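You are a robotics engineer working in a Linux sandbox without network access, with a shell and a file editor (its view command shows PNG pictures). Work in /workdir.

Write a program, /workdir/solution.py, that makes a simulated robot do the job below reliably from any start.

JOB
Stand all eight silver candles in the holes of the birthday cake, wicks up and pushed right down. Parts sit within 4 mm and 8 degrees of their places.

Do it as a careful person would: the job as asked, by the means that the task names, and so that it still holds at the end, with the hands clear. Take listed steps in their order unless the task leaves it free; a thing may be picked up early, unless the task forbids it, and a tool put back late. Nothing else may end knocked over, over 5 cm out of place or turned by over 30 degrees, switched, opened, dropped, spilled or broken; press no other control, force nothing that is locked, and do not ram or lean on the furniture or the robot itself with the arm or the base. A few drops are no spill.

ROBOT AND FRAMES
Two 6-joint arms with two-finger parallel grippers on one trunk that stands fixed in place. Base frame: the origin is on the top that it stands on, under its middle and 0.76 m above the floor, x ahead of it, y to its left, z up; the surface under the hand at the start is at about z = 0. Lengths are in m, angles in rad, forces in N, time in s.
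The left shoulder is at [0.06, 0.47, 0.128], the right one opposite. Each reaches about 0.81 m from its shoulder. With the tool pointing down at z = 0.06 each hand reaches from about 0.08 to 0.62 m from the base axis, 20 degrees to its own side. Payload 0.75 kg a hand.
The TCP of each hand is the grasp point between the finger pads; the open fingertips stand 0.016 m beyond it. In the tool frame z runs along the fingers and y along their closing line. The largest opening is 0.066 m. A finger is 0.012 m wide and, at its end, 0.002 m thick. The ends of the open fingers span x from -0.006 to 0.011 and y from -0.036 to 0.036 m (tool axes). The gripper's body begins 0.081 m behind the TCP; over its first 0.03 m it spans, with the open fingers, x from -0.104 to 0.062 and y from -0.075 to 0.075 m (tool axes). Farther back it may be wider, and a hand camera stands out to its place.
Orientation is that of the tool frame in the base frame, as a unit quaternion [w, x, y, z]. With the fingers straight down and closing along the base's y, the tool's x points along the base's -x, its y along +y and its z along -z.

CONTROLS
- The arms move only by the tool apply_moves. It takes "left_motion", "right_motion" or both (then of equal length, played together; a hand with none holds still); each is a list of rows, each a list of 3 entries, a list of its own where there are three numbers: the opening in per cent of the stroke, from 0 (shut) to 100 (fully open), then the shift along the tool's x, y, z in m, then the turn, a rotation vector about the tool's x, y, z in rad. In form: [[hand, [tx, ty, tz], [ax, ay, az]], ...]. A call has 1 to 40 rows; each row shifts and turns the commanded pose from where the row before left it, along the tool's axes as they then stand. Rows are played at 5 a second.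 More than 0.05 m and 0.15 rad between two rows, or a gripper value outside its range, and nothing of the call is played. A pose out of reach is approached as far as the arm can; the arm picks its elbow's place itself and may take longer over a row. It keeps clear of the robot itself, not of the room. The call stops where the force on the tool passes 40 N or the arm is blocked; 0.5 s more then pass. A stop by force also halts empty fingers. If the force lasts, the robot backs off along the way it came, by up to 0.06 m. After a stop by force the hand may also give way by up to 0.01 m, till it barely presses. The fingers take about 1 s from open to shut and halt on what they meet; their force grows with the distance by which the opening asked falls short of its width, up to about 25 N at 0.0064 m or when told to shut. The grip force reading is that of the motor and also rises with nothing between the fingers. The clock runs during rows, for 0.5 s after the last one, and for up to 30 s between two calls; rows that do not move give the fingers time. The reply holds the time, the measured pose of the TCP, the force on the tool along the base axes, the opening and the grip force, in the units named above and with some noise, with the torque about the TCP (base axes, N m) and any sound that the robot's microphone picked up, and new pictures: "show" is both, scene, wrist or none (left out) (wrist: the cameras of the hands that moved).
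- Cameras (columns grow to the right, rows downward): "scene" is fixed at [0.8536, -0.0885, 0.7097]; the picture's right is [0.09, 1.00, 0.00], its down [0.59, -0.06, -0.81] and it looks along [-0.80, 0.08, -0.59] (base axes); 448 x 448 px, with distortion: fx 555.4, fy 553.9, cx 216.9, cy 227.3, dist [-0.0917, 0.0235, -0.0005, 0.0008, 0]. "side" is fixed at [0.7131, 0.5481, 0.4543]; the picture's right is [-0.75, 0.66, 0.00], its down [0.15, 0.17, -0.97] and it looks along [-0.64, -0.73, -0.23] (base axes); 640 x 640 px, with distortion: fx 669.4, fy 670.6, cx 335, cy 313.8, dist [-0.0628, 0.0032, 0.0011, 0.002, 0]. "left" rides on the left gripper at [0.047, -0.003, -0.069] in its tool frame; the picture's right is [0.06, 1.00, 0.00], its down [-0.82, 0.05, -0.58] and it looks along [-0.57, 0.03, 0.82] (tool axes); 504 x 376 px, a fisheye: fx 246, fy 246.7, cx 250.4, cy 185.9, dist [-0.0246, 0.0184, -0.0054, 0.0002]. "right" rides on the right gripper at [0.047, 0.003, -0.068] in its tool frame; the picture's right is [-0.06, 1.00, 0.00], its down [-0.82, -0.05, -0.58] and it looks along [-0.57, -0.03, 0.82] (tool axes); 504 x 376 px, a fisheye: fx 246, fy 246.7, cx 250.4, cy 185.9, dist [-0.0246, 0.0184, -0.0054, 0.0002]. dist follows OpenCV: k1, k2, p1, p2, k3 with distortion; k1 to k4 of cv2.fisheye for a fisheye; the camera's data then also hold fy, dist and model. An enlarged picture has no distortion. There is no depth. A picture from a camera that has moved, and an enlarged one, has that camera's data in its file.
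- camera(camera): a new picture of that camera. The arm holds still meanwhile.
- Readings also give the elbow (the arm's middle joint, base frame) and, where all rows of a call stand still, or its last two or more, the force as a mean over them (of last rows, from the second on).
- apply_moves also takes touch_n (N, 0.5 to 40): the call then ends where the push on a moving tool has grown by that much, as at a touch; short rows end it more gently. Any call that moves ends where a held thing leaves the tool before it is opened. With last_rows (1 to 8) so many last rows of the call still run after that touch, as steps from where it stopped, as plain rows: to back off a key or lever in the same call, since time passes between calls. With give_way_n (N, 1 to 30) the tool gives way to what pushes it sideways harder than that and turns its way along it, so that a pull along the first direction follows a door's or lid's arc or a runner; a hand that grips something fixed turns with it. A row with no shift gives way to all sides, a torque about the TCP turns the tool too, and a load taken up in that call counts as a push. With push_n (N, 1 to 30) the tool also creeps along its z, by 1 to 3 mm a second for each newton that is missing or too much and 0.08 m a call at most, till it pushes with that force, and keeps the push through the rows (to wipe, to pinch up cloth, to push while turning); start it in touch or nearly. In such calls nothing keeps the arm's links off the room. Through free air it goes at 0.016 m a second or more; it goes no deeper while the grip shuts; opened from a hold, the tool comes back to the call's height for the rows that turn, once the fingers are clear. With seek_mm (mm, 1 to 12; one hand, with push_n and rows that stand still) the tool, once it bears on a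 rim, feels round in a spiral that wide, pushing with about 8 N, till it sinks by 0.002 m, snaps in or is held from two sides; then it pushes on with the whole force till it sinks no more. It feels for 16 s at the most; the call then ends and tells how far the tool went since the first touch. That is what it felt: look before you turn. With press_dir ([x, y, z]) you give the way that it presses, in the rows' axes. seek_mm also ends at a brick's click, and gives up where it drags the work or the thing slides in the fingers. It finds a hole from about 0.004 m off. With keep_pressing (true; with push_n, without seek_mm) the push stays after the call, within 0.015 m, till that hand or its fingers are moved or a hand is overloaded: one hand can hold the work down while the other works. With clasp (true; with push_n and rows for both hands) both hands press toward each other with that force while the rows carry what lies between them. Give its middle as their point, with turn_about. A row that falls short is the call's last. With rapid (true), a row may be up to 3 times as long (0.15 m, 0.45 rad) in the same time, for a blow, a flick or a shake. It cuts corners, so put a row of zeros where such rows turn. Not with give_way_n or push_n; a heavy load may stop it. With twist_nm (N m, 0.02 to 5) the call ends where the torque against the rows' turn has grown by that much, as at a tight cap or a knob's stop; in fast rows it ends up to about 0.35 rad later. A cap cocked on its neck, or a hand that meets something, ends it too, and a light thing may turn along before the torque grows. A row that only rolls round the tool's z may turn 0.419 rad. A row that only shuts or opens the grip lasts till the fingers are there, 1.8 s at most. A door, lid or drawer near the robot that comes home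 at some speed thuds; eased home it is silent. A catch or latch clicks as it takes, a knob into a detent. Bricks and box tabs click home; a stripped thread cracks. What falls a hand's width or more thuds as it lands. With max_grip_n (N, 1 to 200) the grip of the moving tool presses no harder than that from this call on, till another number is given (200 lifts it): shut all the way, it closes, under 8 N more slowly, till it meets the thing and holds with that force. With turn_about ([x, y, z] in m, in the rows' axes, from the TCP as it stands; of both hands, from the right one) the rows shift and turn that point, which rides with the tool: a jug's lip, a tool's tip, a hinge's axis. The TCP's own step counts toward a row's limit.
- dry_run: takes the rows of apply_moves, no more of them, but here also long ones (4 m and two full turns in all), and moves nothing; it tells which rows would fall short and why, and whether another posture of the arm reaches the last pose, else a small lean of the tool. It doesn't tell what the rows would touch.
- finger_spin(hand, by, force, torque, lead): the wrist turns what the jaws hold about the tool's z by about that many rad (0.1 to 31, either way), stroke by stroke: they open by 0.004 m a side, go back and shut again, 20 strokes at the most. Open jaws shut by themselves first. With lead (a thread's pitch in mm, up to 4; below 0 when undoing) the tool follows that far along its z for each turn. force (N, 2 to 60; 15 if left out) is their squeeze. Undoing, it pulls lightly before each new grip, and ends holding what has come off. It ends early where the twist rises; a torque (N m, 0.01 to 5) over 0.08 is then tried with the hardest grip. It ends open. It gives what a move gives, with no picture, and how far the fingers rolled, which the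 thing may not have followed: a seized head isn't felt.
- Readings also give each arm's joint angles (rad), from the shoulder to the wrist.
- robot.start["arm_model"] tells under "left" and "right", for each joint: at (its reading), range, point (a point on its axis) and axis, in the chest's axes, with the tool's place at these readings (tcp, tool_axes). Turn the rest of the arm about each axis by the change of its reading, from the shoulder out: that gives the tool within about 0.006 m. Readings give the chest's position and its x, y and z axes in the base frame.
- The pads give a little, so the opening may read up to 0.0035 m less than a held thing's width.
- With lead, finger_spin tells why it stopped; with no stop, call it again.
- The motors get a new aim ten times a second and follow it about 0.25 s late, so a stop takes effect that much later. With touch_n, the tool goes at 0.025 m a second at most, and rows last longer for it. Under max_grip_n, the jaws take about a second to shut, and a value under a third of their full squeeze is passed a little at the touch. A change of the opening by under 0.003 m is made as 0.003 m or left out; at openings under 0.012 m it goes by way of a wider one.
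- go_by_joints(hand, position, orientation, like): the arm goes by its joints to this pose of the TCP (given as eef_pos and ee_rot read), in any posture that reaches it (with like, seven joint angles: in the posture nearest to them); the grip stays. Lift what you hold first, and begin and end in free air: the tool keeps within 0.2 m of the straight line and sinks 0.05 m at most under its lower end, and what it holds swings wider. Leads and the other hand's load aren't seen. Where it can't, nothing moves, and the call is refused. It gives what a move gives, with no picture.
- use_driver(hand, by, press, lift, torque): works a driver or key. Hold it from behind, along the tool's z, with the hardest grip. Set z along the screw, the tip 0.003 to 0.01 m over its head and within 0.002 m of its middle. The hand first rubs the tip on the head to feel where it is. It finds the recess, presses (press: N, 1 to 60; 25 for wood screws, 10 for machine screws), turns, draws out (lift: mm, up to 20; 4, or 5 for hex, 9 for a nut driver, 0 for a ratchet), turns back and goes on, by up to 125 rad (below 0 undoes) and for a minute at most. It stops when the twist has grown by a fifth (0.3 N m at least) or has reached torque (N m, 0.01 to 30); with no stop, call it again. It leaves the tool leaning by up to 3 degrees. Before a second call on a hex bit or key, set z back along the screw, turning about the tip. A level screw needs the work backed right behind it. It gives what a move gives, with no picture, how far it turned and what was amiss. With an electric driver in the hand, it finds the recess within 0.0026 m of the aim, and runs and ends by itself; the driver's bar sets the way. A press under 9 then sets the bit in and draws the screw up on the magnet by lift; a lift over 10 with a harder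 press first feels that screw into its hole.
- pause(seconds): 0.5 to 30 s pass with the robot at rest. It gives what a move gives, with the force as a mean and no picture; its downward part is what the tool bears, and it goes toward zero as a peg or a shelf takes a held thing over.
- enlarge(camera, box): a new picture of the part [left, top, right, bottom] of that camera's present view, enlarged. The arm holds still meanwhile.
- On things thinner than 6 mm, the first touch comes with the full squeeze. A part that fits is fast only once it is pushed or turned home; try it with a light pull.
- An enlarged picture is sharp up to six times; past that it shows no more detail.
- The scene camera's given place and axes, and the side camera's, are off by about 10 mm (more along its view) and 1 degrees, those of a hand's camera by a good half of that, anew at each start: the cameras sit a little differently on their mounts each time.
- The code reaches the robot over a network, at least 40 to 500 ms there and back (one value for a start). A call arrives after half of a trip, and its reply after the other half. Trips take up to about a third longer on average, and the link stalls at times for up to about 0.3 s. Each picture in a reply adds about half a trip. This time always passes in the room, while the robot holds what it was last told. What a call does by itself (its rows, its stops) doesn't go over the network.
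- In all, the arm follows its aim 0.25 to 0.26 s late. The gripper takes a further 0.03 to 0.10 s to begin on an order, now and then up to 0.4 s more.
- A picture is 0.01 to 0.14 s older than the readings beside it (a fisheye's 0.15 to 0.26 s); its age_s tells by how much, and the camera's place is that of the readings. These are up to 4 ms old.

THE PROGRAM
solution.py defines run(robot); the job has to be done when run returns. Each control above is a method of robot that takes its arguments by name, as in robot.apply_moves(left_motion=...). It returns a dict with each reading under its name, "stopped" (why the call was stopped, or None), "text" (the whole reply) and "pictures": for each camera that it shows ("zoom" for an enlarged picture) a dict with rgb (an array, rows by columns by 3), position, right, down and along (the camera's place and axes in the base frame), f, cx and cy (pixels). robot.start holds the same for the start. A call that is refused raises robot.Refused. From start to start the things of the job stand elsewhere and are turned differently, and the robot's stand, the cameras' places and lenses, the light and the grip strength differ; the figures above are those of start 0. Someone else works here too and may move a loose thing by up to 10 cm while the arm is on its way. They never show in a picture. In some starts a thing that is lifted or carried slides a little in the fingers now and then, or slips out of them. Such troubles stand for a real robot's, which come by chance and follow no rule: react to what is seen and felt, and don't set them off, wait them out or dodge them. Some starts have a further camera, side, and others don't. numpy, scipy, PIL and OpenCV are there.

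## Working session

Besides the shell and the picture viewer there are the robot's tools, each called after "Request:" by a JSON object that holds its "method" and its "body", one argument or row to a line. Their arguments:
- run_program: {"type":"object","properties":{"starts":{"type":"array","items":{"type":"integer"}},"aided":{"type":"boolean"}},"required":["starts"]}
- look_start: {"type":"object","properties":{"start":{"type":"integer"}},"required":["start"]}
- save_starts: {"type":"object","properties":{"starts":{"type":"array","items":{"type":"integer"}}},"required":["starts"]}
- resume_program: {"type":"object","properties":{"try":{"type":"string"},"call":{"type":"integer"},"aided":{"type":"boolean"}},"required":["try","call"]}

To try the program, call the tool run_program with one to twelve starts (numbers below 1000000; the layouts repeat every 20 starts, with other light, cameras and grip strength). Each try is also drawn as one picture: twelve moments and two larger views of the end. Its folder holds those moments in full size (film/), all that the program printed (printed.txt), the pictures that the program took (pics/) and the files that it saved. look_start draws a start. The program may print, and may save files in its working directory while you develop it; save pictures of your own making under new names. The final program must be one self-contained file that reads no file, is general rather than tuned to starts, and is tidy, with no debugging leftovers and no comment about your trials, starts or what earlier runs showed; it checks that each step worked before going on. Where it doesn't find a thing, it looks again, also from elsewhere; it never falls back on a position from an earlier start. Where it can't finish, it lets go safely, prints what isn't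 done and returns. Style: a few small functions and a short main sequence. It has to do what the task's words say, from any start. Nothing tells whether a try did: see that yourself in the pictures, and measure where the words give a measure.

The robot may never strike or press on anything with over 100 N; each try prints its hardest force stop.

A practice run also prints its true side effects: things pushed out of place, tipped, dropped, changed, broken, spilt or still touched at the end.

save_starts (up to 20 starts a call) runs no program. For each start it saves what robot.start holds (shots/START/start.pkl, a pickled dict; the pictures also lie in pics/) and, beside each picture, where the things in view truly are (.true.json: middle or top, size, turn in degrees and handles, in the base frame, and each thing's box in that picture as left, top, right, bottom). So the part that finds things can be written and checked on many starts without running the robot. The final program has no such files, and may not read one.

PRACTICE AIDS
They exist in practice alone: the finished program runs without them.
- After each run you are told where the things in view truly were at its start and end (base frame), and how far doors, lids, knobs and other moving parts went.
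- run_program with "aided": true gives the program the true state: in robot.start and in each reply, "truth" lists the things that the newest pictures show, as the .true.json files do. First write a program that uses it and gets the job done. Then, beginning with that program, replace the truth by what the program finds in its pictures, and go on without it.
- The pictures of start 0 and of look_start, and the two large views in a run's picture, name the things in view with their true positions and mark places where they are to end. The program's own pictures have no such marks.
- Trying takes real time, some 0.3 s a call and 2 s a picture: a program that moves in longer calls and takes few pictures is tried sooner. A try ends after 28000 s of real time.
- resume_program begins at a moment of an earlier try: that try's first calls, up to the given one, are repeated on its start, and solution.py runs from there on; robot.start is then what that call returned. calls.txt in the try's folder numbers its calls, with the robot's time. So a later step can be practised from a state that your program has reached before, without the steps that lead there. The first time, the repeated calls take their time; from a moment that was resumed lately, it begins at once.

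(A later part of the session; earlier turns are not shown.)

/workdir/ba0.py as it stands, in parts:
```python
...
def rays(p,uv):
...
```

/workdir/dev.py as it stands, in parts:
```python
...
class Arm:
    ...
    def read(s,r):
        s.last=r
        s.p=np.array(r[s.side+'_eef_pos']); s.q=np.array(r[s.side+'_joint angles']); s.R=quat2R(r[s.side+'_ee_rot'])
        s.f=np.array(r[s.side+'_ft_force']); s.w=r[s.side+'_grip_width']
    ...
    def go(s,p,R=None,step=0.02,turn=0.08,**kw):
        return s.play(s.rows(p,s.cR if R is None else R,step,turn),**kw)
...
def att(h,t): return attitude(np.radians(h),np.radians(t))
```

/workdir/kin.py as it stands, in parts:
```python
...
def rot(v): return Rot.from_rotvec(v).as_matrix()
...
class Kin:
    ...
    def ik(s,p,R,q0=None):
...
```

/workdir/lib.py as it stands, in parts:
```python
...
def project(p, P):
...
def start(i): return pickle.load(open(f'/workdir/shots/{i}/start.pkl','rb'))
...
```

View /workdir/viz/a.png

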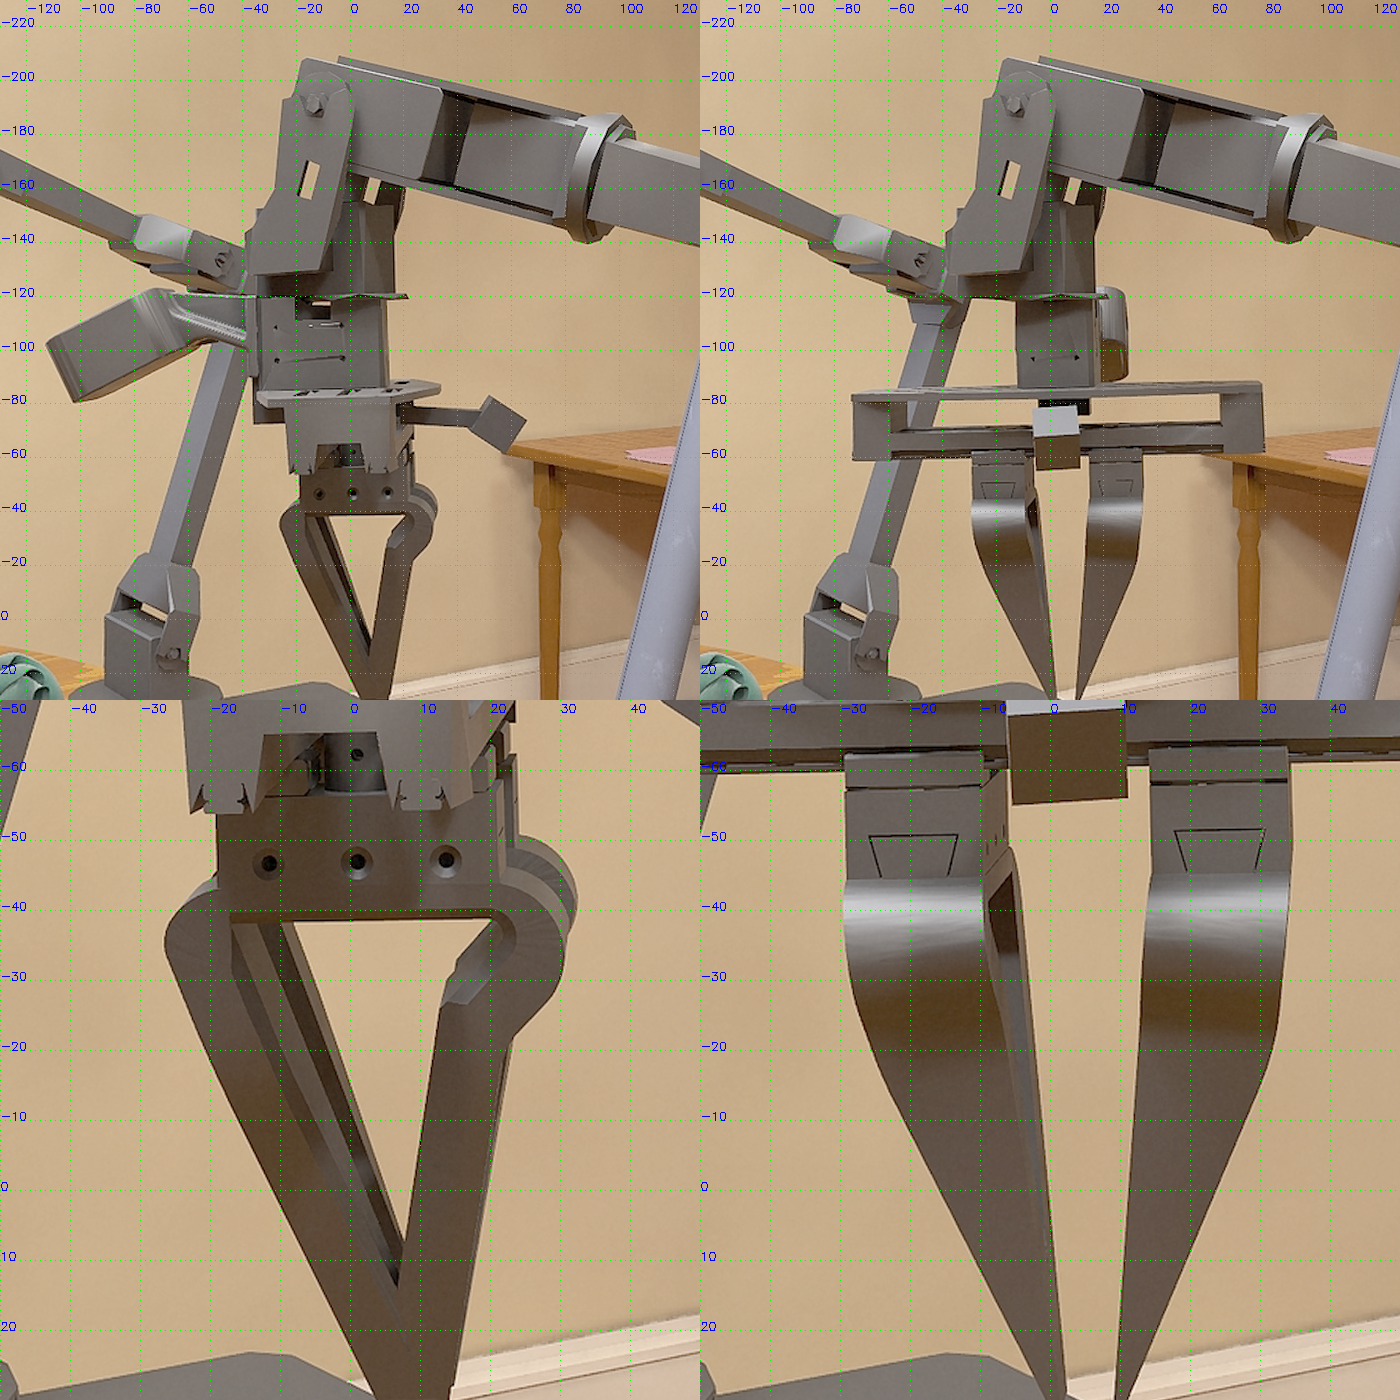

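View /workdir/viz/b.png

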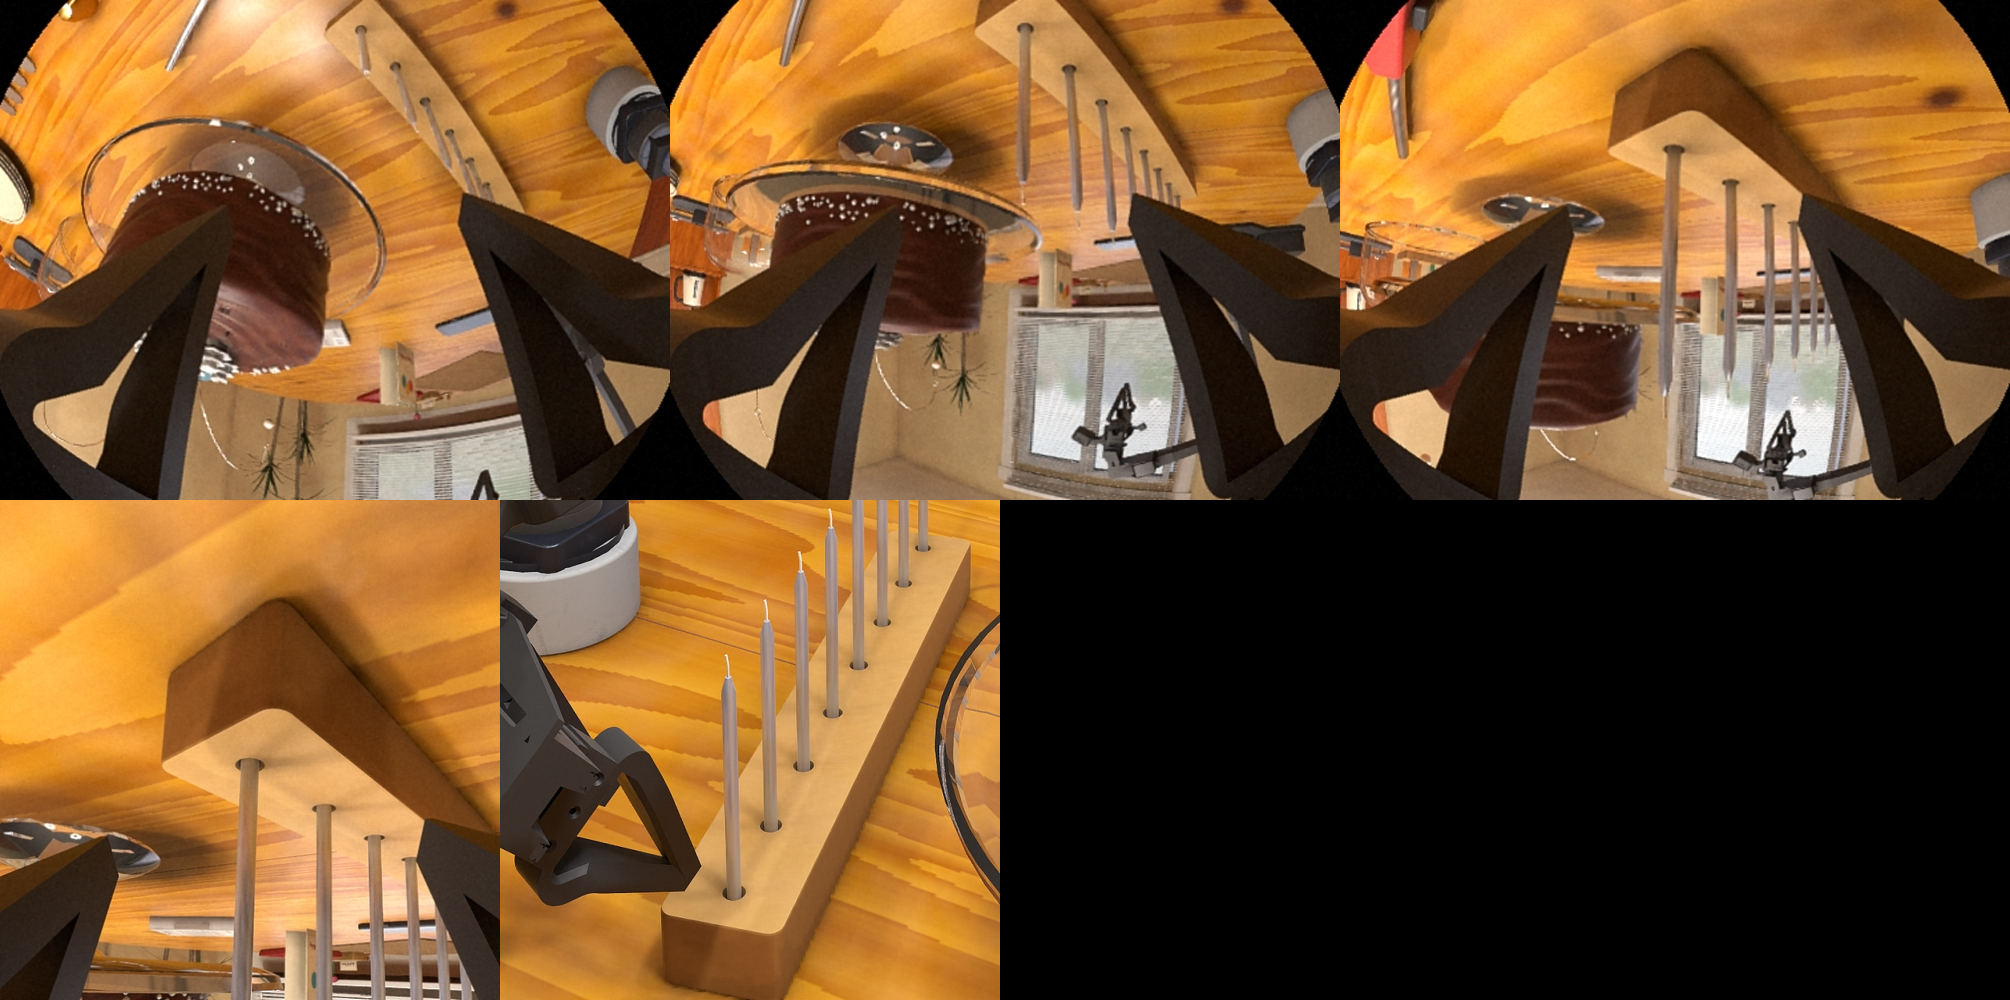

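```bash
cd /workdir
cat > cake.py <<'EOF'
from lib import *; from kin import *
from ba0 import rays
from scipy import ndimage as ndi
from scipy.optimize import least_squares
from scipy.spatial import cKDTree
_V,_P,_rad,_cnt=pickle.load(open('/workdir/ba.pkl','rb'))
PEARLS=_P[_cnt>=9]; RAD=_rad[_cnt>=9]
def blobs(rgb):
    g=np.sqrt(rgb.min(2).astype(np.float32)/255)
    sig=np.geomspace(1.0,7,8)
    S=np.array([-s*s*cv2.Laplacian(cv2.GaussianBlur(g,(0,0),s),cv2.CV_32F) for s in sig])
    pk=(S==ndi.maximum_filter(S,3))&(S>0.07); pk[:,:3]=pk[:,-3:]=False; pk[:,:,:3]=pk[:,:,-3:]=False; pk[-1]=False
    k,y,x=np.nonzero(pk); m=lambda a,b:S[k,y+a,x+b]
    xx=m(0,1)+m(0,-1)-2*m(0,0); yy=m(1,0)+m(-1,0)-2*m(0,0); xy=(m(1,1)+m(-1,-1)-m(1,-1)-m(-1,1))/4
    gx=(m(0,1)-m(0,-1))/2; gy=(m(1,0)-m(-1,0))/2; det=xx*yy-xy*xy
    ok=det>0.19*(xx+yy)**2; det=np.where(ok,det,1)
    return np.c_[x-(yy*gx-xy*gy)/det,y-(xx*gy-xy*gx)/det,sig[k]*1.414,m(0,0)][ok]
def posed(p,R,t):
    q=dict(p); q['position']=t; q['right'],q['down'],q['along']=R.T
    return q
def camR(p): return np.array([p['right'],p['down'],p['along']]).T
def icp(p,B,R,t,tols=(0.005,0.004,0.003,0.002,0.0015,0.001)):
    tree=cKDTree(B[:,:2])
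    for tol in tols:
        q=posed(p,R,t); pr=project(q,PEARLS); s=p['f']/np.linalg.norm(PEARLS-t,axis=1)
        d,j=tree.query(pr); own=cKDTree(pr)
        ok=(d<tol*s+0.3)&(own.query(B[j,:2])[1]==np.arange(len(pr)))&(np.abs(np.log(B[j,2]/(RAD*s)))<0.6)
        if tol<0.003: ok&=own.query(pr,2)[0][:,1]>RAD*s*1.6
        if ok.sum()<6: return R,t,0,9
        f=lambda x:np.r_[(project(posed(p,rot(x[:3])@R,t+x[3:]),PEARLS[ok])-B[j[ok],:2]).ravel(),x[:3]*5,x[3:]*20]
        r=least_squares(f,np.zeros(6),loss='cauchy',f_scale=max(0.3,tol*200),x_scale=0.01)
        R=rot(r.x[:3])@R; t=t+r.x[3:]
    return R,t,int(ok.sum()),float(np.sqrt(np.mean(r.fun[:-6]**2)))
def locate(p,yaws=(0,),pitches=np.radians([-6,-4,-2,0,2,4,6]),dzs=(-0.015,0,0.015),B=None):
    B=blobs(p['rgb']) if B is None else B
    R0=camR(p); d0=rays(p,B[:,:2]); side=np.cross(p['along'],[0,0,1]); side/=np.linalg.norm(side)
    H=[]; res=0.002; n=200
    for a in pitches:
        Ra=rot(side*a); d=d0@Ra.T
        for dz in dzs:
            h=p['position'][2]+dz-0.193; rng=-h/np.minimum(d[:,2],-1e-3); r=rng*B[:,2]/p['f']
            Q=(d*rng[:,None])[(r>0.001)&(r<0.005),:2]
            g=np.round(Q/res).astype(int)+n; g=g[(g>=0).all(1)&(g<2*n).all(1)]
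            im=np.ones((2*n,2*n),np.uint8); im[g[:,0],g[:,1]]=0
            K=np.pad(np.exp(-(cv2.distanceTransform(im,cv2.DIST_L2,3)/2)**2),60)
            for y in yaws:
                m=np.round((PEARLS@rot([0,0,y]).T)[:,:2]/res).astype(int)+60
                S=sum(K[i:i+2*n,j:j+2*n] for i,j in m); i,j=np.unravel_index(S.argmax(),S.shape)
                H.append((S[i,j],rot([0,0,-y])@Ra@R0,rot([0,0,-y])@[-(i-n)*res,-(j-n)*res,h+0.193]))
    H.sort(key=lambda h:-h[0])
    return max((icp(p,B,R,np.array(t)) for _,R,t in H[:4]),key=lambda r:r[2])
if __name__=='__main__':
    import time
    np.set_printoptions(precision=4,suppress=True,linewidth=200)
    for r in pickle.load(open('runs/003_start0/log.pkl','rb')):
        for k,p in r['pictures'].items():
            if k in('left','right','zoom'):
                t0=time.time(); R,t,n,e=locate(p)
                print(k,n,round(e,2),'dpos',(t+[.47-.0016,-.07-.003,0]-p['position'])*1e3,'drot',np.degrees(Rot.from_matrix(R@camR(p).T).as_rotvec()),time.time()-t0)
EOF
python3 cake.py
cat > solution.py <<'EOF'
import sys,os
sys.path.insert(0,'/workdir')
from dev import *
def run(robot):
    A={s:Arm(robot,s) for s in('right','left')}
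    pk=[t for t in robot.start['truth'] if 'pick' in t['name'] and t['yaw']==90][0]
    c=np.array([0.47,pk['centre'][1]-0.08,0])
    log=[]; rng=np.random.default_rng(1)
    def shot(a,tag):
        r=robot.pause(seconds=0.5); a.read(r)
        p=robot.camera(camera=a.side)['pictures'][a.side]
        log.append(dict(tag=tag,side=a.side,pic=p,p=a.p.copy(),R=a.R.copy(),q=a.q.copy(),cp=a.cp.copy(),cR=a.cR.copy(),f=a.f.copy()))
    A['left'].go([0.27,0.3,0.35],att(-20,20)); A['right'].go([0.27,-0.33,0.35],att(20,20))
    for side,sg in(('right',1),('left',-1)):
        a=A[side]; hs=sorted(rng.uniform(10,75,16))
        for h in hs:
            t=rng.uniform(15,50); d=rng.uniform(0.13,0.17); u=np.array([np.cos(np.radians(h)),sg*np.sin(np.radians(h)),0])
            p=c-d*u+[0,0,rng.uniform(0.29,0.35)]; p[0]=min(p[0],0.41)
            if a.kin.ik(p,att(sg*h,t),a.q)[1]>1e-3: continue
            a.go(p,att(sg*h,t)); shot(a,'pose')
        if side=='right':
            p=c+[-0.075,-0.06,0.29]; a.go(p,att(45,45)); shot(a,'h0')
            for ax in([-.707,.707,0],[.707,.707,0],[0,0,1]):
                for s in [2,2,2,2,2,-2,-2,-2,-2,-2,-2,-2,-2,2,2,2]:
                    a.go(a.cp+np.array(ax)*s*1e-3); shot(a,'hys')
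        a.go([0.27,-sg*0.33,0.35],att(sg*20,20))
    pickle.dump((log,c,{k:v for k,v in robot.start.items() if k!='pictures'}),open('log.pkl','wb'))
EOF
```

```text
right 20 0.24 dpos [ 2.247   2.4551 -4.3191] drot [0.6172 0.8181 0.3483] 0.20192384719848633
zoom 25 0.18 dpos [ 2.1571  2.4709 -5.0635] drot [0.541  0.7362 0.3   ] 0.19767212867736816
right 19 0.21 dpos [ 2.3623  2.5285 -3.6481] drot [0.5094 0.9089 0.2249] 0.19339537620544434
left 18 0.21 dpos [-1.3176 -5.89   -6.8997] drot [ 3.0704 -0.1776  0.167 ] 0.19691753387451172
right 14 0.19 dpos [ 2.8903  2.2994 -3.9732] drot [0.5414 0.5241 0.3085] 0.18905043601989746
right 14 0.22 dpos [ 2.4917  2.322  -3.5979] drot [0.5118 0.552  0.3271] 0.18145179748535156
left 22 0.23 dpos [-0.8205 -5.5577 -6.7419] drot [ 2.9751 -0.0717  0.0731] 0.1821436882019043
```

Request:
{"method": "run_program", "body": {
  "starts": [0,9,12],
  "aided": true
}}

```text
start 0: the program ran to its end; ended at 294 s after 244 calls; force stops 0; side effects: none; picture: runs/006_start0/film.png
truly, at the start (base frame, m): silver birthday candle middle [0.203, 0.124, 0.072], turned 179.0 degrees; silver birthday candle middle [0.202, 0.082, 0.072], turned 179.0 degrees; silver birthday candle middle [0.202, 0.04, 0.072], turned 179.0 degrees; silver birthday candle middle [0.201, -0.002, 0.072], turned 179.0 degrees; silver birthday candle middle [0.2, -0.044, 0.072], turned 179.0 degrees; silver birthday candle middle [0.199, -0.086, 0.072], turned 179.0 degrees; silver birthday candle middle [0.199, -0.128, 0.072], turned 179.0 degrees; silver birthday candle middle [0.198, -0.17, 0.072], turned 179.0 degrees; pearl cake pick middle [0.496, -0.138, 0.242], turned -90.0 degrees; pearl cake pick middle [0.496, 0.01,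 0.237], turned 90.0 degrees; chocolate birthday cake middle [0.47, -0.07, 0.157], turned 0.0 degrees; pearl cake pick middle [0.561, -0.066, 0.252], turned 0.0 degrees; glass cake stand middle [0.47, -0.07, 0.053], turned 180.0 degrees; lighter safety slide middle [0.285, -0.28, 0.011], slid to -0.0 (shut 0.0, open 0.008); lighter trigger middle [0.289, -0.314, 0.011], slid to -0.0 (shut 0.0, open 0.007); red candle lighter middle [0.305, -0.304, 0.011], turned 20.0 degrees
truly, at the end (base frame, m): silver birthday candle middle [0.203, 0.124, 0.072], turned 179.0 degrees; silver birthday candle middle [0.202, 0.082, 0.072], turned 179.0 degrees; silver birthday candle middle [0.202, 0.04, 0.072], turned 179.0 degrees; silver birthday candle middle [0.201, -0.002, 0.072], turned 179.0 degrees; silver birthday candle middle [0.2, -0.044, 0.072], turned 179.0 degrees; silver birthday candle middle [0.199, -0.086, 0.072], turned 179.0 degrees; silver birthday candle middle [0.199, -0.128, 0.072], turned 179.0 degrees; silver birthday candle middle [0.198, -0.17, 0.072], turned 179.0 degrees; pearl cake pick middle [0.496, -0.138, 0.242], turned -90.0 degrees; camera power button middle [0.242, -0.448, 0.06], slid to -0.0 (shut 0.0, open 0.002); camera shutter button middle [0.218, -0.442, 0.06], slid to -0.0 (shut 0.0, open 0.002); red candle lighter middle [0.305, -0.304, 0.011], turned 20.0 degrees; lighter trigger middle [0.289, -0.314, 0.011], slid to -0.0 (shut 0.0, open 0.007); black compact camera middle [0.25, -0.45, 0.03], turned -15.0 degrees; lighter safety slide middle [0.285, -0.28, 0.011], slid to -0.0 (shut 0.0, open 0.008); blue flip cap middle [0.172, -0.621, 0.197], turned to 170.0 degrees (shut 0.0, open 170.0)
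truly, parts that move: lighter safety slide slides from 0 (shut) to 8 (open) mm: -0 at the start, -0 to -0 on the way, -0 at the end; lighter trigger slides from 0 (shut) to 7 (open) mm: -0 at the start, -0 to -0 on the way, -0 at the end; phone side button slides from 0 (shut) to 1 (open) mm: -0 at the start, -0 to -0 on the way, -0 at the end; camera power button slides from 0 (shut) to 2 (open) mm: -0 at the start, -0 to -0 on the way, -0 at the end; camera shutter button slides from 0 (shut) to 2 (open) mm: -0 at the start, -0 to -0 on the way, -0 at the end; blue flip cap turns from 0 (shut) to 170 (open) degrees: 170 at the start, 170 to 170 on the way, 170 at the end; camera battery flap turns from 0 (shut) to 110 (open) degrees: 0 at the start, 0 to 0 on the way, 0 at the end

start 9: the program ran to its end; ended at 199 s after 226 calls; force stops 0; side effects: none; picture: runs/006_start9/film.png
truly, at the start (base frame, m): silver birthday candle middle [0.216, 0.06, 0.072], turned 167.0 degrees; silver birthday candle middle [0.207, 0.019, 0.072], turned 167.0 degrees; silver birthday candle middle [0.198, -0.022, 0.072], turned 167.0 degrees; silver birthday candle middle [0.188, -0.063, 0.072], turned 167.0 degrees; silver birthday candle middle [0.179, -0.104, 0.072], turned 167.0 degrees; silver birthday candle middle [0.17, -0.144, 0.072], turned 167.0 degrees; silver birthday candle middle [0.16, -0.185, 0.072], turned 167.0 degrees; silver birthday candle middle [0.151, -0.226, 0.072], turned 167.0 degrees; pearl cake pick middle [0.496, -0.188, 0.242], turned -90.0 degrees; chocolate birthday cake middle [0.47, -0.12, 0.157], turned 0.0 degrees; greeting card middle [0.501, 0.47, 0.074], turned -85.0 degrees; pearl cake pick middle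 [0.496, -0.04, 0.237], turned 90.0 degrees; black mobile phone middle [0.29, 0.39, 0.005], turned -80.0 degrees; pearl cake pick middle [0.561, -0.116, 0.252], turned 0.0 degrees; phone side button middle [0.324, 0.358, 0.005], slid to -0.0 (shut 0.0, open 0.001); lighter safety slide middle [0.285, -0.33, 0.011], slid to -0.0 (shut 0.0, open 0.008)
truly, at the end (base frame, m): silver birthday candle middle [0.216, 0.06, 0.072], turned 167.0 degrees; silver birthday candle middle [0.207, 0.019, 0.072], turned 167.0 degrees; silver birthday candle middle [0.198, -0.022, 0.072], turned 167.0 degrees; silver birthday candle middle [0.188, -0.063, 0.072], turned 167.0 degrees; silver birthday candle middle [0.179, -0.104, 0.072], turned 167.0 degrees; silver birthday candle middle [0.17, -0.144, 0.072], turned 167.0 degrees; silver birthday candle middle [0.16, -0.185, 0.072], turned 167.0 degrees; silver birthday candle middle [0.151, -0.226, 0.072], turned 167.0 degrees; pearl cake pick middle [0.496, -0.188, 0.242], turned -90.0 degrees; camera shutter button middle [0.218, -0.492, 0.06], slid to -0.0 (shut 0.0, open 0.002); camera power button middle [0.242, -0.498, 0.06], slid to -0.0 (shut 0.0, open 0.002); lighter safety slide middle [0.285, -0.33, 0.011], slid to -0.0 (shut 0.0, open 0.008); red candle lighter middle [0.305, -0.354, 0.011], turned 20.0 degrees; lighter trigger middle [0.289, -0.364, 0.011], slid to -0.0 (shut 0.0, open 0.007); black mobile phone middle [0.29, 0.39, 0.005], turned -80.0 degrees; chocolate birthday cake middle [0.47, -0.12, 0.157], turned 0.0 degrees
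truly, parts that move: phone side button slides from 0 (shut) to 1 (open) mm: -0 at the start, -0 to -0 on the way, -0 at the end; lighter safety slide slides from 0 (shut) to 8 (open) mm: -0 at the start, -0 to -0 on the way, -0 at the end; camera shutter button slides from 0 (shut) to 2 (open) mm: -0 at the start, -0 to -0 on the way, -0 at the end; lighter trigger slides from 0 (shut) to 7 (open) mm: -0 at the start, -0 to -0 on the way, -0 at the end; camera power button slides from 0 (shut) to 2 (open) mm: -0 at the start, -0 to -0 on the way, -0 at the end

start 12: the program ran to its end; ended at 206 s after 244 calls; force stops 0; side effects: none; picture: runs/006_start12/film.png
truly, at the start (base frame, m): silver birthday candle middle [0.236, 0.195, 0.072], turned -180.0 degrees; silver birthday candle middle [0.236, 0.153, 0.072], turned -180.0 degrees; silver birthday candle middle [0.236, 0.111, 0.072], turned -180.0 degrees; silver birthday candle middle [0.236, 0.069, 0.072], turned -180.0 degrees; silver birthday candle middle [0.236, 0.027, 0.072], turned -180.0 degrees; silver birthday candle middle [0.237, -0.015, 0.072], turned -180.0 degrees; silver birthday candle middle [0.237, -0.057, 0.072], turned -180.0 degrees; silver birthday candle middle [0.237, -0.099, 0.072], turned -180.0 degrees; blue flip cap middle [0.172, -0.621, 0.197], turned to 170.0 degrees (shut 0.0, open 170.0); pearl cake pick middle [0.496, 0.011, 0.237], turned 90.0 degrees; camera power button middle [0.242, -0.448, 0.06], slid to -0.0 (shut 0.0, open 0.002); camera shutter button middle [0.218, -0.441, 0.06], slid to -0.0 (shut 0.0, open 0.002); blue shaker lid middle [0.124, -0.629, 0.179], turned 180.0 degrees; black compact camera middle [0.25, -0.45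, 0.03], turned -15.0 degrees; camera battery flap middle [0.2, -0.437, 0.029], turned to 0.0 degrees (shut 0.0, open 110.0); camera wrist strap middle [0.359, -0.472, 0.002]
truly, at the end (base frame, m): silver birthday candle middle [0.236, 0.195, 0.072], turned -180.0 degrees; silver birthday candle middle [0.236, 0.153, 0.072], turned -180.0 degrees; silver birthday candle middle [0.236, 0.111, 0.072], turned -180.0 degrees; silver birthday candle middle [0.236, 0.069, 0.072], turned -180.0 degrees; silver birthday candle middle [0.236, 0.027, 0.072], turned -180.0 degrees; silver birthday candle middle [0.237, -0.015, 0.072], turned -180.0 degrees; silver birthday candle middle [0.237, -0.057, 0.072], turned -180.0 degrees; silver birthday candle middle [0.237, -0.099, 0.072], turned -180.0 degrees; pearl cake pick middle [0.496, -0.138, 0.242], turned -90.0 degrees; camera power button middle [0.242, -0.448, 0.06], slid to -0.0 (shut 0.0, open 0.002); camera shutter button middle [0.218, -0.441, 0.06], slid to -0.0 (shut 0.0, open 0.002); red candle lighter middle [0.305, -0.304, 0.011], turned 20.0 degrees; lighter trigger middle [0.29, -0.313, 0.011], slid to -0.0 (shut 0.0, open 0.007); black compact camera middle [0.25, -0.45, 0.03], turned -15.0 degrees; blue flip cap middle [0.172, -0.621, 0.197], turned to 170.0 degrees (shut 0.0, open 170.0); lighter safety slide middle [0.285, -0.28, 0.011], slid to -0.0 (shut 0.0, open 0.008)
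truly, parts that move: blue flip cap turns from 0 (shut) to 170 (open) degrees: 170 at the start, 170 to 170 on the way, 170 at the end; camera power button slides from 0 (shut) to 2 (open) mm: -0 at the start, -0 to -0 on the way, -0 at the end; camera shutter button slides from 0 (shut) to 2 (open) mm: -0 at the start, -0 to -0 on the way, -0 at the end; camera battery flap turns from 0 (shut) to 110 (open) degrees: 0 at the start, 0 to 0 on the way, 0 at the end; lighter trigger slides from 0 (shut) to 7 (open) mm: -0 at the start, -0 to -0 on the way, -0 at the end; lighter safety slide slides from 0 (shut) to 8 (open) mm: -0 at the start, -0 to -0 on the way, -0 at the end; phone side button slides from 0 (shut) to 1 (open) mm: -0 at the start, -0 to -0 on the way, -0 at the end
```

```bash
cd /workdir; cat > an1.py <<'EOF'
from cake import *
import sys
np.set_printoptions(precision=2,suppress=True,linewidth=200)
for st in (0,9,12):
    log,c,S=pickle.load(open(f'runs/006_start{st}/log.pkl','rb'))
    for l in log:
        R,t,n,e=locate(l['pic']); l['Rc']=R; l['tc']=t+c-[.0016,.003,0]; l['n']=n; l['e']=e
        l['nomR']=camR(l['pic']); l['nomt']=l['pic']['position']; del l['pic']
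    pickle.dump((log,c,S),open(f'an1_{st}.pkl','wb'))
    print('start',st)
    for l in log:
        if l['tag']=='pose' and (st!=0): print(l['side'][0],l['n'],round(l['e'],2),'dpos',(l['tc']-l['nomt'])*1e3,'drot',np.degrees(Rot.from_matrix(l['Rc']@l['nomR'].T).as_rotvec()),'q',l['q'][[0,1,3,4,5,6]])
EOF
python3 an1.py
```

```text
start 0
start 9
r 13 0.14 dpos [ 0.75 14.32  1.44] drot [ 1.1  -1.74 -5.13] q [ 0.99  0.04  1.31 -0.24  1.54  0.76]
r 12 0.19 dpos [-1.05 13.26  0.17] drot [ 1.37 -1.65 -4.75] q [ 0.98 -0.08  1.47 -0.25  1.43  0.64]
r 12 0.35 dpos [-9.71 40.79 33.61] drot [-5.25  2.81 -5.63] q [ 0.9  -0.23  1.52 -0.2   1.34  0.37]
r 14 0.19 dpos [-5.21 12.52  3.05] drot [ 2.24 -0.2  -3.73] q [ 0.9  -0.29  1.78 -0.28  1.01  0.44]
r 14 0.45 dpos [-9.92 20.92 27.84] drot [-2.53  2.02 -4.9 ] q [ 0.83 -0.16  1.49 -0.1   1.47  0.27]
r 6 0.45 dpos [ 2.18 -1.74 13.13] drot [-0.54  1.64  0.1 ] q [ 0.76 -0.09  1.35 -0.04  1.55  0.11]
r 10 0.39 dpos [-11.93  13.47  13.6 ] drot [-0.63  1.26 -3.73] q [ 0.76 -0.33  1.84 -0.07  1.01  0.13]
r 14 0.51 dpos [-12.86   7.89  22.89] drot [-0.33  3.04 -3.24] q [ 0.72 -0.27  1.76 -0.01  1.06  0.03]
r 15 0.33 dpos [-9.33  9.83 16.31] drot [-0.66  2.36 -3.53] q [ 0.65 -0.32  1.73  0.07  1.1  -0.11]
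r 7 0.35 dpos [10.52  8.26 43.96] drot [-3.6   7.98 -1.64] q [ 0.64 -0.19  1.53  0.06  1.38 -0.14]
r 13 0.3 dpos [-10.32   8.77  16.63] drot [-1.18  2.58 -3.62] q [ 0.61 -0.27  1.73  0.12  1.13 -0.2 ]
r 20 0.14 dpos [-11.02   7.51   0.9 ] drot [ 0.13  2.36 -4.05] q [ 0.36 -0.27  1.69  0.49  1.14 -0.74]
r 8 0.47 dpos [-16.87   2.3   20.61] drot [-3.76 -0.23 -2.19] q [ 0.44 -0.09  1.48  0.23  1.44 -0.62]
r 8 0.4 dpos [-12.01  -9.99   9.68] drot [-0.94 -0.32 -1.71] q [ 0.44  0.01  1.21  0.2   1.68 -0.62]
r 17 0.24 dpos [-13.06   5.86  -0.18] drot [-0.94  3.08 -3.67] q [ 0.23 -0.13  1.67  0.7   1.22 -1.13]
r 12 0.54 dpos [16.42  8.67 32.44] drot [-5.32  7.01 -1.68] q [ 0.42  0.08  1.14  0.21  1.74 -0.78]
l 11 0.26 dpos [-8.66 10.48  0.28] drot [ 0.43 -0.04 -1.52] q [ 1.25  0.72  0.37 -0.54  1.5   0.71]
l 14 0.19 dpos [-4.03  9.29  4.51] drot [ 0.68 -0.89 -2.27] q [ 1.03  0.6   0.45 -0.1   1.64  0.16]
l 16 0.21 dpos [-4.56  9.18  5.3 ] drot [ 0.78 -0.97 -2.08] q [ 1.01  0.48  0.67 -0.07  1.5   0.1 ]
l 18 0.23 dpos [-5.91 10.7   3.11] drot [ 1.03 -1.35 -1.56] q [ 0.99  0.33  1.02 -0.05  1.06  0.05]
l 17 0.3 dpos [-1.86  8.3   6.61] drot [ 0.43 -0.73 -2.19] q [ 0.9   0.59  0.48  0.06  1.7  -0.16]
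l 16 0.2 dpos [-3.28 11.    4.15] drot [ 0.74 -1.33 -1.49] q [ 0.86  0.3   1.14  0.19  1.03 -0.3 ]
l 20 0.2 dpos [-1.99 10.61  5.69] drot [ 0.38 -1.13 -2.09] q [ 0.85  0.66  0.27  0.16  1.71 -0.28]
l 19 0.26 dpos [-2.32 10.82  4.38] drot [ 0.55 -1.48 -1.63] q [ 0.84  0.4   0.92  0.25  1.2  -0.39]
l 18 0.27 dpos [-0.98 10.02  6.8 ] drot [ 0.4  -1.   -2.13] q [ 0.86  0.7   0.32  0.18  1.68 -0.35]
start 12
r 7 0.44 dpos [47.36 14.82 -2.84] drot [0.35 4.07 1.3 ] q [ 1.06  0.21  1.09 -0.26  1.62  0.81]
r 10 0.29 dpos [-10.73  12.24  24.82] drot [-2.01  1.34 -1.83] q [ 1.06  0.07  1.29 -0.28  1.48  0.7 ]
r 15 0.3 dpos [-5.93  2.37 -4.22] drot [ 3.13  0.62 -1.83] q [ 1.01 -0.09  1.39 -0.27  1.37  0.48]
r 15 0.27 dpos [-8.12  0.66  6.05] drot [ 4.32  2.42 -2.09] q [ 1.01 -0.15  1.65 -0.36  1.05  0.55]
r 14 0.36 dpos [-8.81 18.46  3.63] drot [-1.86  0.52 -2.71] q [ 0.94 -0.02  1.33 -0.14  1.5   0.37]
r 12 0.32 dpos [-9.25 17.62 15.44] drot [-1.65  1.92 -2.78] q [ 0.86  0.05  1.19 -0.08  1.59  0.21]
r 12 0.37 dpos [-7.25 -7.73 16.68] drot [ 3.37  4.05 -0.03] q [ 0.89 -0.2   1.72 -0.17  1.03  0.28]
r 6 0.41 dpos [27.11 42.9  -0.56] drot [-0.8   1.93 -0.53] q [ 0.84 -0.14  1.63 -0.1   1.08  0.17]
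r 20 0.2 dpos [-7.42 -1.02  7.04] drot [ 3.96  2.3  -2.37] q [ 0.8  -0.21  1.63 -0.04  1.09  0.04]
r 18 0.21 dpos [-6.57 -0.35  4.85] drot [ 3.62  1.55 -2.69] q [ 0.77 -0.08  1.42 -0.    1.39 -0.02]
r 6 0.38 dpos [57.58 46.04 21.5 ] drot [-3.3   4.05  0.04] q [ 0.76 -0.16  1.63  0.02  1.12 -0.05]
r 21 0.12 dpos [-6.65 -2.68  5.37] drot [ 3.52  1.98 -2.69] q [ 0.53 -0.18  1.61  0.38  1.07 -0.57]
r 8 0.53 dpos [36.35 57.71  3.46] drot [-2.54  2.3   0.42] q [ 0.58  0.    1.38  0.18  1.44 -0.49]
r 22 0.16 dpos [-5.3  -1.33  3.74] drot [ 3.    1.16 -2.83] q [ 0.57  0.1   1.1   0.15  1.68 -0.5 ]
r 12 0.47 dpos [ 1.44 -7.98 15.48] drot [ 1.42  3.9  -1.03] q [ 0.39 -0.08  1.62  0.63  1.13 -1.  ]
r 17 0.16 dpos [-5.48 -1.55  3.97] drot [ 2.6   1.03 -2.96] q [ 0.55  0.18  1.01  0.18  1.75 -0.66]
l 16 0.23 dpos [ 4.62 -4.84 -3.91] drot [-1.21  0.26 -1.39] q [ 1.19  0.72  0.26 -0.3   1.87  0.71]
l 19 0.3 dpos [ 4.77 -4.38 -0.23] drot [-0.96  0.62 -1.12] q [ 1.22  0.39  0.95 -0.54  1.27  0.81]
l 17 0.28 dpos [ 4.21 -5.22 -2.28] drot [-1.38  0.57 -1.1 ] q [ 1.14  0.45  0.76 -0.27  1.56  0.6 ]
l 23 0.35 dpos [ 4.07 -5.67 -2.87] drot [-1.72  0.17 -1.21] q [ 1.05  0.45  0.76 -0.19  1.47  0.38]
l 21 0.19 dpos [ 3.2  -6.43 -3.29] drot [-1.73 -0.04 -1.22] q [ 1.02  0.45  0.72 -0.15  1.51  0.28]
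l 20 0.17 dpos [ 2.36 -7.73 -2.4 ] drot [-1.83 -0.01 -1.02] q [ 0.97  0.32  0.9  -0.06  1.45  0.12]
l 22 0.22 dpos [ 1.47 -7.65 -2.85] drot [-2.02 -0.31 -0.89] q [ 0.93  0.26  1.   -0.02  1.38  0.04]
l 21 0.23 dpos [ 1.96 -7.9   1.19] drot [-1.88 -0.31 -0.41] q [ 0.91  0.16  1.25  0.02  0.99 -0.03]
l 18 0.25 dpos [ 2.17 -8.06 -4.08] drot [-2.42  0.12 -0.92] q [ 0.83  0.33  0.92  0.1   1.53 -0.25]
l 19 0.29 dpos [ 1.11 -8.07 -3.82] drot [-2.3  -0.21 -1.03] q [ 0.83  0.49  0.66  0.11  1.59 -0.25]
l 16 0.16 dpos [ 1.06 -8.93  0.77] drot [-2.11 -0.62 -0.08] q [ 0.77  0.14  1.35  0.27  0.99 -0.41]
l 20 0.25 dpos [ 0.52 -8.74 -3.08] drot [-2.36 -0.41 -1.  ] q [ 0.79  0.41  0.74  0.18  1.54 -0.35]
l 21 0.24 dpos [ 0.61 -9.06 -2.54] drot [-2.37 -0.43 -0.85] q [ 0.77  0.37  0.79  0.21  1.5  -0.38]
l 20 0.23 dpos [ 0.02 -9.13  0.27] drot [-2.27 -0.75 -0.16] q [ 0.74  0.23  1.15  0.33  1.15 -0.51]
l 19 0.28 dpos [-0.82 -9.46 -2.9 ] drot [-2.35 -0.44 -0.69] q [ 0.78  0.4   0.85  0.22  1.47 -0.46]
```

```bash
cd /workdir; cat > vis.py <<'EOF'
import numpy as np, cv2, pickle
from scipy import ndimage
from scipy.spatial import cKDTree
from scipy.spatial.transform import Rotation
_V,_P,_rad,_cnt=pickle.load(open('/workdir/ba.pkl','rb'))
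PEARLS=_P[_cnt>=9]; RAD=_rad[_cnt>=9]
UP=np.array([0.,0,1])
def rot(v): return Rotation.from_rotvec(v).as_matrix()
def rotvec(R): return Rotation.from_matrix(R).as_rotvec()
def unit(v): return v/np.linalg.norm(v,axis=-1,keepdims=True)
class View:
    def __init__(s,p):
        s.rgb=p['rgb']; s.f=np.array([p['f'],p.get('fy',p['f'])]); s.c=np.array([p['cx'],p['cy']])
        s.fisheye=p.get('model')=='fisheye'; s.k=p.get('dist')
        s.R=np.array([p['right'],p['down'],p['along']]).T; s.t=np.array(p['position'])
    def bend(s,th):
        return np.polyval([*s.k[::-1],1],th*th)
    def project(s,P):
        d=(np.asarray(P)-s.t)@s.R
        if s.fisheye:
            r=np.maximum(np.hypot(d[...,0],d[...,1]),1e-9); th=np.arctan2(r,d[...,2]); k=th*s.bend(th)/r
        else:
            k=1/np.maximum(d[...,2],1e-6)
            if s.k is not None:
                r2=np.minimum((d[...,0]**2+d[...,1]**2)*k*k,1); k=k*(1+s.k[0]*r2+s.k[1]*r2*r2)
        return d[...,:2]*k[...,None]*s.f+s.c
    def local(s,uv):
        m=(np.asarray(uv,float)-s.c)/s.f
        if not s.fisheye: return unit(np.concatenate([m,np.ones_like(m[...,:1])],-1))
        td=np.maximum(np.linalg.norm(m,axis=-1,keepdims=True),1e-9); th=td
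        for _ in range(5): th=td/s.bend(th)
        return np.concatenate([m*np.sin(th)/td,np.cos(th)],-1)
    def rays(s,uv): return s.local(uv)@s.R.T
    def sample(s,P,im=None):
        uv=s.project(P).astype(np.float32); sh=uv.shape[:-1]; uv=uv.reshape(-1,sh[-1],2)
        im=s.rgb if im is None else im
        return cv2.remap(im,uv[...,0],uv[...,1],cv2.INTER_LINEAR).reshape(sh+im.shape[2:])
def white_spots(v):
    g=np.sqrt(v.rgb.min(2).astype(np.float32)/255)
    sig=np.geomspace(1.0,7,8)
    S=np.array([-s*s*cv2.Laplacian(cv2.GaussianBlur(g,(0,0),s),cv2.CV_32F) for s in sig])
    k,y,x=np.nonzero(((S==ndimage.maximum_filter(S,3))&(S>0.08))[:-1,3:-3,3:-3]); y=y+3; x=x+3
    m=lambda a,b:S[k,y+a,x+b]
    xx=m(0,1)+m(0,-1)-2*m(0,0); yy=m(1,0)+m(-1,0)-2*m(0,0); xy=(m(1,1)+m(-1,-1)-m(1,-1)-m(-1,1))/4
    gx=(m(0,1)-m(0,-1))/2; gy=(m(1,0)-m(-1,0))/2; det=xx*yy-xy*xy
    ok=det>0.19*(xx+yy)**2; det=np.where(ok,det,1)
    uv=np.c_[x-(yy*gx-xy*gy)/det,y-(xx*gy-xy*gx)/det][ok]
    return v.local(uv),sig[k[ok]]*1.414/v.f[0]
def skew(v): return np.cross(np.eye(3),v[...,None,:])
def fit_pearls(rays,size,R,t,tols=(5,5,4,3,2.5,2,1.5,1.2,1,1)):
    tree=cKDTree(rays)
    for tol in tols:
        d=PEARLS-t; rng=np.linalg.norm(d,axis=1); e=d/rng[:,None]; own=cKDTree(e@R)
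        gap,j=tree.query(e@R); gap*=rng*1e3
        ok=(gap<tol)&(own.query(rays[j])[1]==np.arange(len(e)))&(np.abs(np.log(size[j]*rng/RAD))<0.6)
        if tol<2: ok&=own.query(e@R,2)[0][:,1]*rng>1.6*RAD
        if ok.sum()<6: return 0,R,t,0
        e,w=e[ok],np.repeat(1/(1+(2.5*gap[ok]/tol)**2),3)
        J=np.concatenate([-skew(e),(np.eye(3)-e[:,:,None]*e[:,None])/rng[ok,None,None]],2).reshape(-1,6)
        x=np.linalg.solve(J.T@(J*w[:,None])+np.diag([1e-3]*3+[3e-2]*3)*tol/5,J.T@(w*(e-rays[j[ok]]@R.T).ravel()))
        R=rot(x[:3])@R; t=t+x[3:]
    return np.exp(-(gap[ok]/0.4)**2/2).sum(),R,t,ok.sum()
def locate_cake(v,spots=None):
    rays,size=white_spots(v) if spots is None else spots
    d=rays@v.R.T; h=v.t[2]-PEARLS[:,2].mean(); rng=h/np.maximum(-d[:,2],1e-3)
    Q=((d[:,0]+1j*d[:,1])*rng)[(rng*size>0.001)&(rng*size<0.005)&(rng<0.5)]
    if len(Q)<8: return 0,v.R,v.t,0
    cell=lambda z:(np.clip(z.real/0.001+500.5,0,999).astype(int),np.clip(z.imag/0.001+500.5,0,999).astype(int))
    im=np.ones((1000,1000),np.uint8); im[cell(Q)]=0
    K=np.exp(-(cv2.distanceTransform(im,cv2.DIST_L2,3)/3)**2); K=np.log((K+0.1)/(cv2.blur(K,(25,25))+0.1)); K=np.maximum(K,-0.3)
    P=PEARLS[:,0]+1j*PEARLS[:,1]; H=[]
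    i,j=np.nonzero(~np.eye(len(Q),dtype=bool))
    rs=np.random.default_rng(0)
    for a,b in [ab for ab in rs.integers(len(P),size=(150,2)) if abs(P[ab[0]]-P[ab[1]])>0.07][:60]:
        s=(Q[i]-Q[j])/(P[a]-P[b]); ok=np.abs(np.log(np.abs(s)))<0.2
        if not ok.any(): continue
        s=s[ok]; o=Q[i[ok]]-s*P[a]; sc=K[cell(s[:,None]*P+o[:,None])].sum(1)
        H+=[(sc[k],s[k],o[k]) for k in np.argsort(-sc)[:2]]
    H.sort(key=lambda x:-x[0])
    out=[fit_pearls(rays,size,rot(-np.angle(s)*UP)@v.R,np.array([(-o/s).real,(-o/s).imag,v.t[2]-h+h/abs(s)])) for _,s,o in H[:25]]
    return max(out,key=lambda r:r[0])
EOF
cat > an1.py <<'EOF'
from vis import *
import time
np.set_printoptions(precision=2,suppress=True,linewidth=200)
for st in (0,9,12):
    log,c,S=pickle.load(open(f'runs/006_start{st}/log.pkl','rb')); t0=time.time()
    for l in log:
        v=View(l['pic']); sc,R,t,n=locate_cake(v); l['Rc']=R; l['tc']=t+c-[.0016,.003,0]; l['n']=n; l['e']=sc
        l['nomR']=v.R; l['nomt']=v.t; del l['pic']
    pickle.dump((log,c,S),open(f'an1_{st}.pkl','wb'))
    print('start',st,(time.time()-t0)/len(log))
    print([(int(l['n']),round(float(l['e'])),round(float(np.linalg.norm(l['tc']-l['nomt'])*1e3))) for l in log])
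EOF
python3 an1.py
```

```text
start 0 0.12409674227237702
[(15, 12, 7), (15, 13, 6), (21, 14, 5), (14, 12, 5), (19, 15, 5), (25, 20, 6), (13, 11, 4), (15, 13, 5), (20, 17, 5), (20, 15, 5), (15, 12, 5), (19, 16, 4), (19, 16, 6), (22, 18, 6), (17, 14, 5), (19, 15, 6), (20, 16, 4), (23, 17, 4), (18, 15, 4), (20, 17, 4), (17, 14, 4), (20, 16, 5), (21, 18, 4), (17, 15, 4), (21, 17, 4), (21, 18, 4), (20, 16, 5), (20, 16, 4), (19, 16, 4), (21, 16, 4), (21, 16, 4), (21, 17, 4), (21, 17, 4), (22, 17, 4), (23, 17, 5), (21, 18, 4), (21, 17, 4), (22, 18, 4), (20, 18, 4), (20, 17, 4), (20, 16, 4), (16, 14, 4), (19, 16, 4), (19, 16, 4), (17, 14, 4), (19, 16, 4), (17, 15, 4), (22, 17, 4), (21, 17, 4), (22, 18, 4), (22, 17, 4), (21, 19, 4), (24, 18, 4), (23, 18, 4), (22, 17, 4), (23, 19, 4), (22, 16, 4), (19, 15, 4), (19, 16, 4), (20, 17, 4), (21, 17, 4), (18, 16, 4), (19, 16, 4), (21, 18, 4), (19, 15, 4), (14, 11, 11), (17, 12, 9), (17, 12, 10), (16, 13, 10), (21, 15, 10), (24, 18, 9), (16, 14, 10), (19, 17, 10), (18, 14, 9), (18, 16, 10), (17, 16, 10), (20, 16, 9), (18, 16, 10), (21, 16, 10), (17, 14, 9)]
start 9 0.10594915699314426
[(13, 11, 14), (12, 10, 17), (16, 13, 13), (14, 11, 14), (20, 13, 13), (20, 15, 13), (10, 8, 14), (14, 12, 13), (15, 12, 14), (17, 14, 13), (14, 12, 13), (20, 17, 13), (19, 17, 13), (19, 15, 14), (16, 13, 14), (23, 18, 14), (22, 16, 15), (21, 17, 14), (19, 15, 14), (19, 17, 14), (20, 16, 14), (20, 16, 15), (19, 16, 15), (19, 15, 14), (19, 15, 15), (20, 17, 14), (20, 16, 14), (20, 17, 14), (23, 18, 15), (21, 17, 15), (23, 18, 15), (23, 18, 14), (21, 17, 15), (22, 18, 14), (21, 18, 15), (19, 16, 15), (22, 18, 15), (22, 18, 14), (22, 18, 15), (21, 18, 15), (19, 16, 15), (21, 17, 14), (20, 15, 15), (21, 17, 14), (20, 17, 14), (19, 16, 15), (22, 17, 15), (21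, 18, 14), (20, 17, 14), (21, 18, 14), (21, 18, 14), (21, 18, 15), (23, 19, 14), (24, 18, 14), (21, 17, 14), (24, 19, 14), (19, 16, 14), (24, 21, 14), (23, 19, 14), (19, 17, 14), (22, 17, 15), (21, 18, 15), (18, 15, 15), (19, 16, 14), (20, 17, 14), (14, 9, 12), (13, 11, 11), (15, 12, 12), (18, 13, 12), (15, 12, 11), (16, 13, 12), (17, 13, 12), (18, 15, 12), (18, 13, 12)]
start 12 0.1219202607870102
[(12, 10, 11), (12, 9, 10), (20, 15, 10), (13, 11, 10), (22, 14, 10), (21, 16, 8), (9, 8, 16), (16, 11, 11), (19, 16, 10), (17, 14, 8), (11, 10, 10), (21, 19, 9), (15, 13, 7), (22, 18, 7), (17, 14, 8), (18, 14, 7), (23, 17, 10), (22, 17, 10), (21, 18, 10), (23, 19, 10), (21, 17, 10), (22, 17, 10), (22, 17, 10), (23, 19, 10), (22, 18, 10), (22, 17, 10), (20, 16, 10), (23, 16, 10), (25, 19, 10), (20, 16, 11), (18, 15, 10), (19, 16, 10), (22, 17, 10), (21, 17, 10), (20, 16, 10), (20, 16, 9), (20, 15, 10), (20, 16, 10), (19, 16, 10), (21, 17, 10), (21, 17, 10), (20, 16, 10), (21, 18, 10), (20, 16, 10), (18, 14, 10), (21, 18, 10), (20, 17, 10), (21, 17, 9), (18, 15, 10), (24, 18, 10), (23, 18, 10), (21, 16, 10), (22, 18, 10), (23, 19, 10), (22, 18, 10), (22, 17, 10), (23, 18, 10), (21, 17, 10), (24, 19, 10), (21, 16, 10), (22, 16, 10), (21, 16, 10), (21, 17, 10), (24, 18, 10), (22, 17, 10), (14, 13, 8), (18, 13, 6), (17, 11, 7), (20, 14, 8), (21, 16, 8), (20, 16, 8), (21, 16, 8), (20, 16, 8), (18, 13, 9), (17, 15, 9), (16, 13, 9), (19, 15, 9), (20, 15, 9), (19, 15, 9), (17, 15, 10)]
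```

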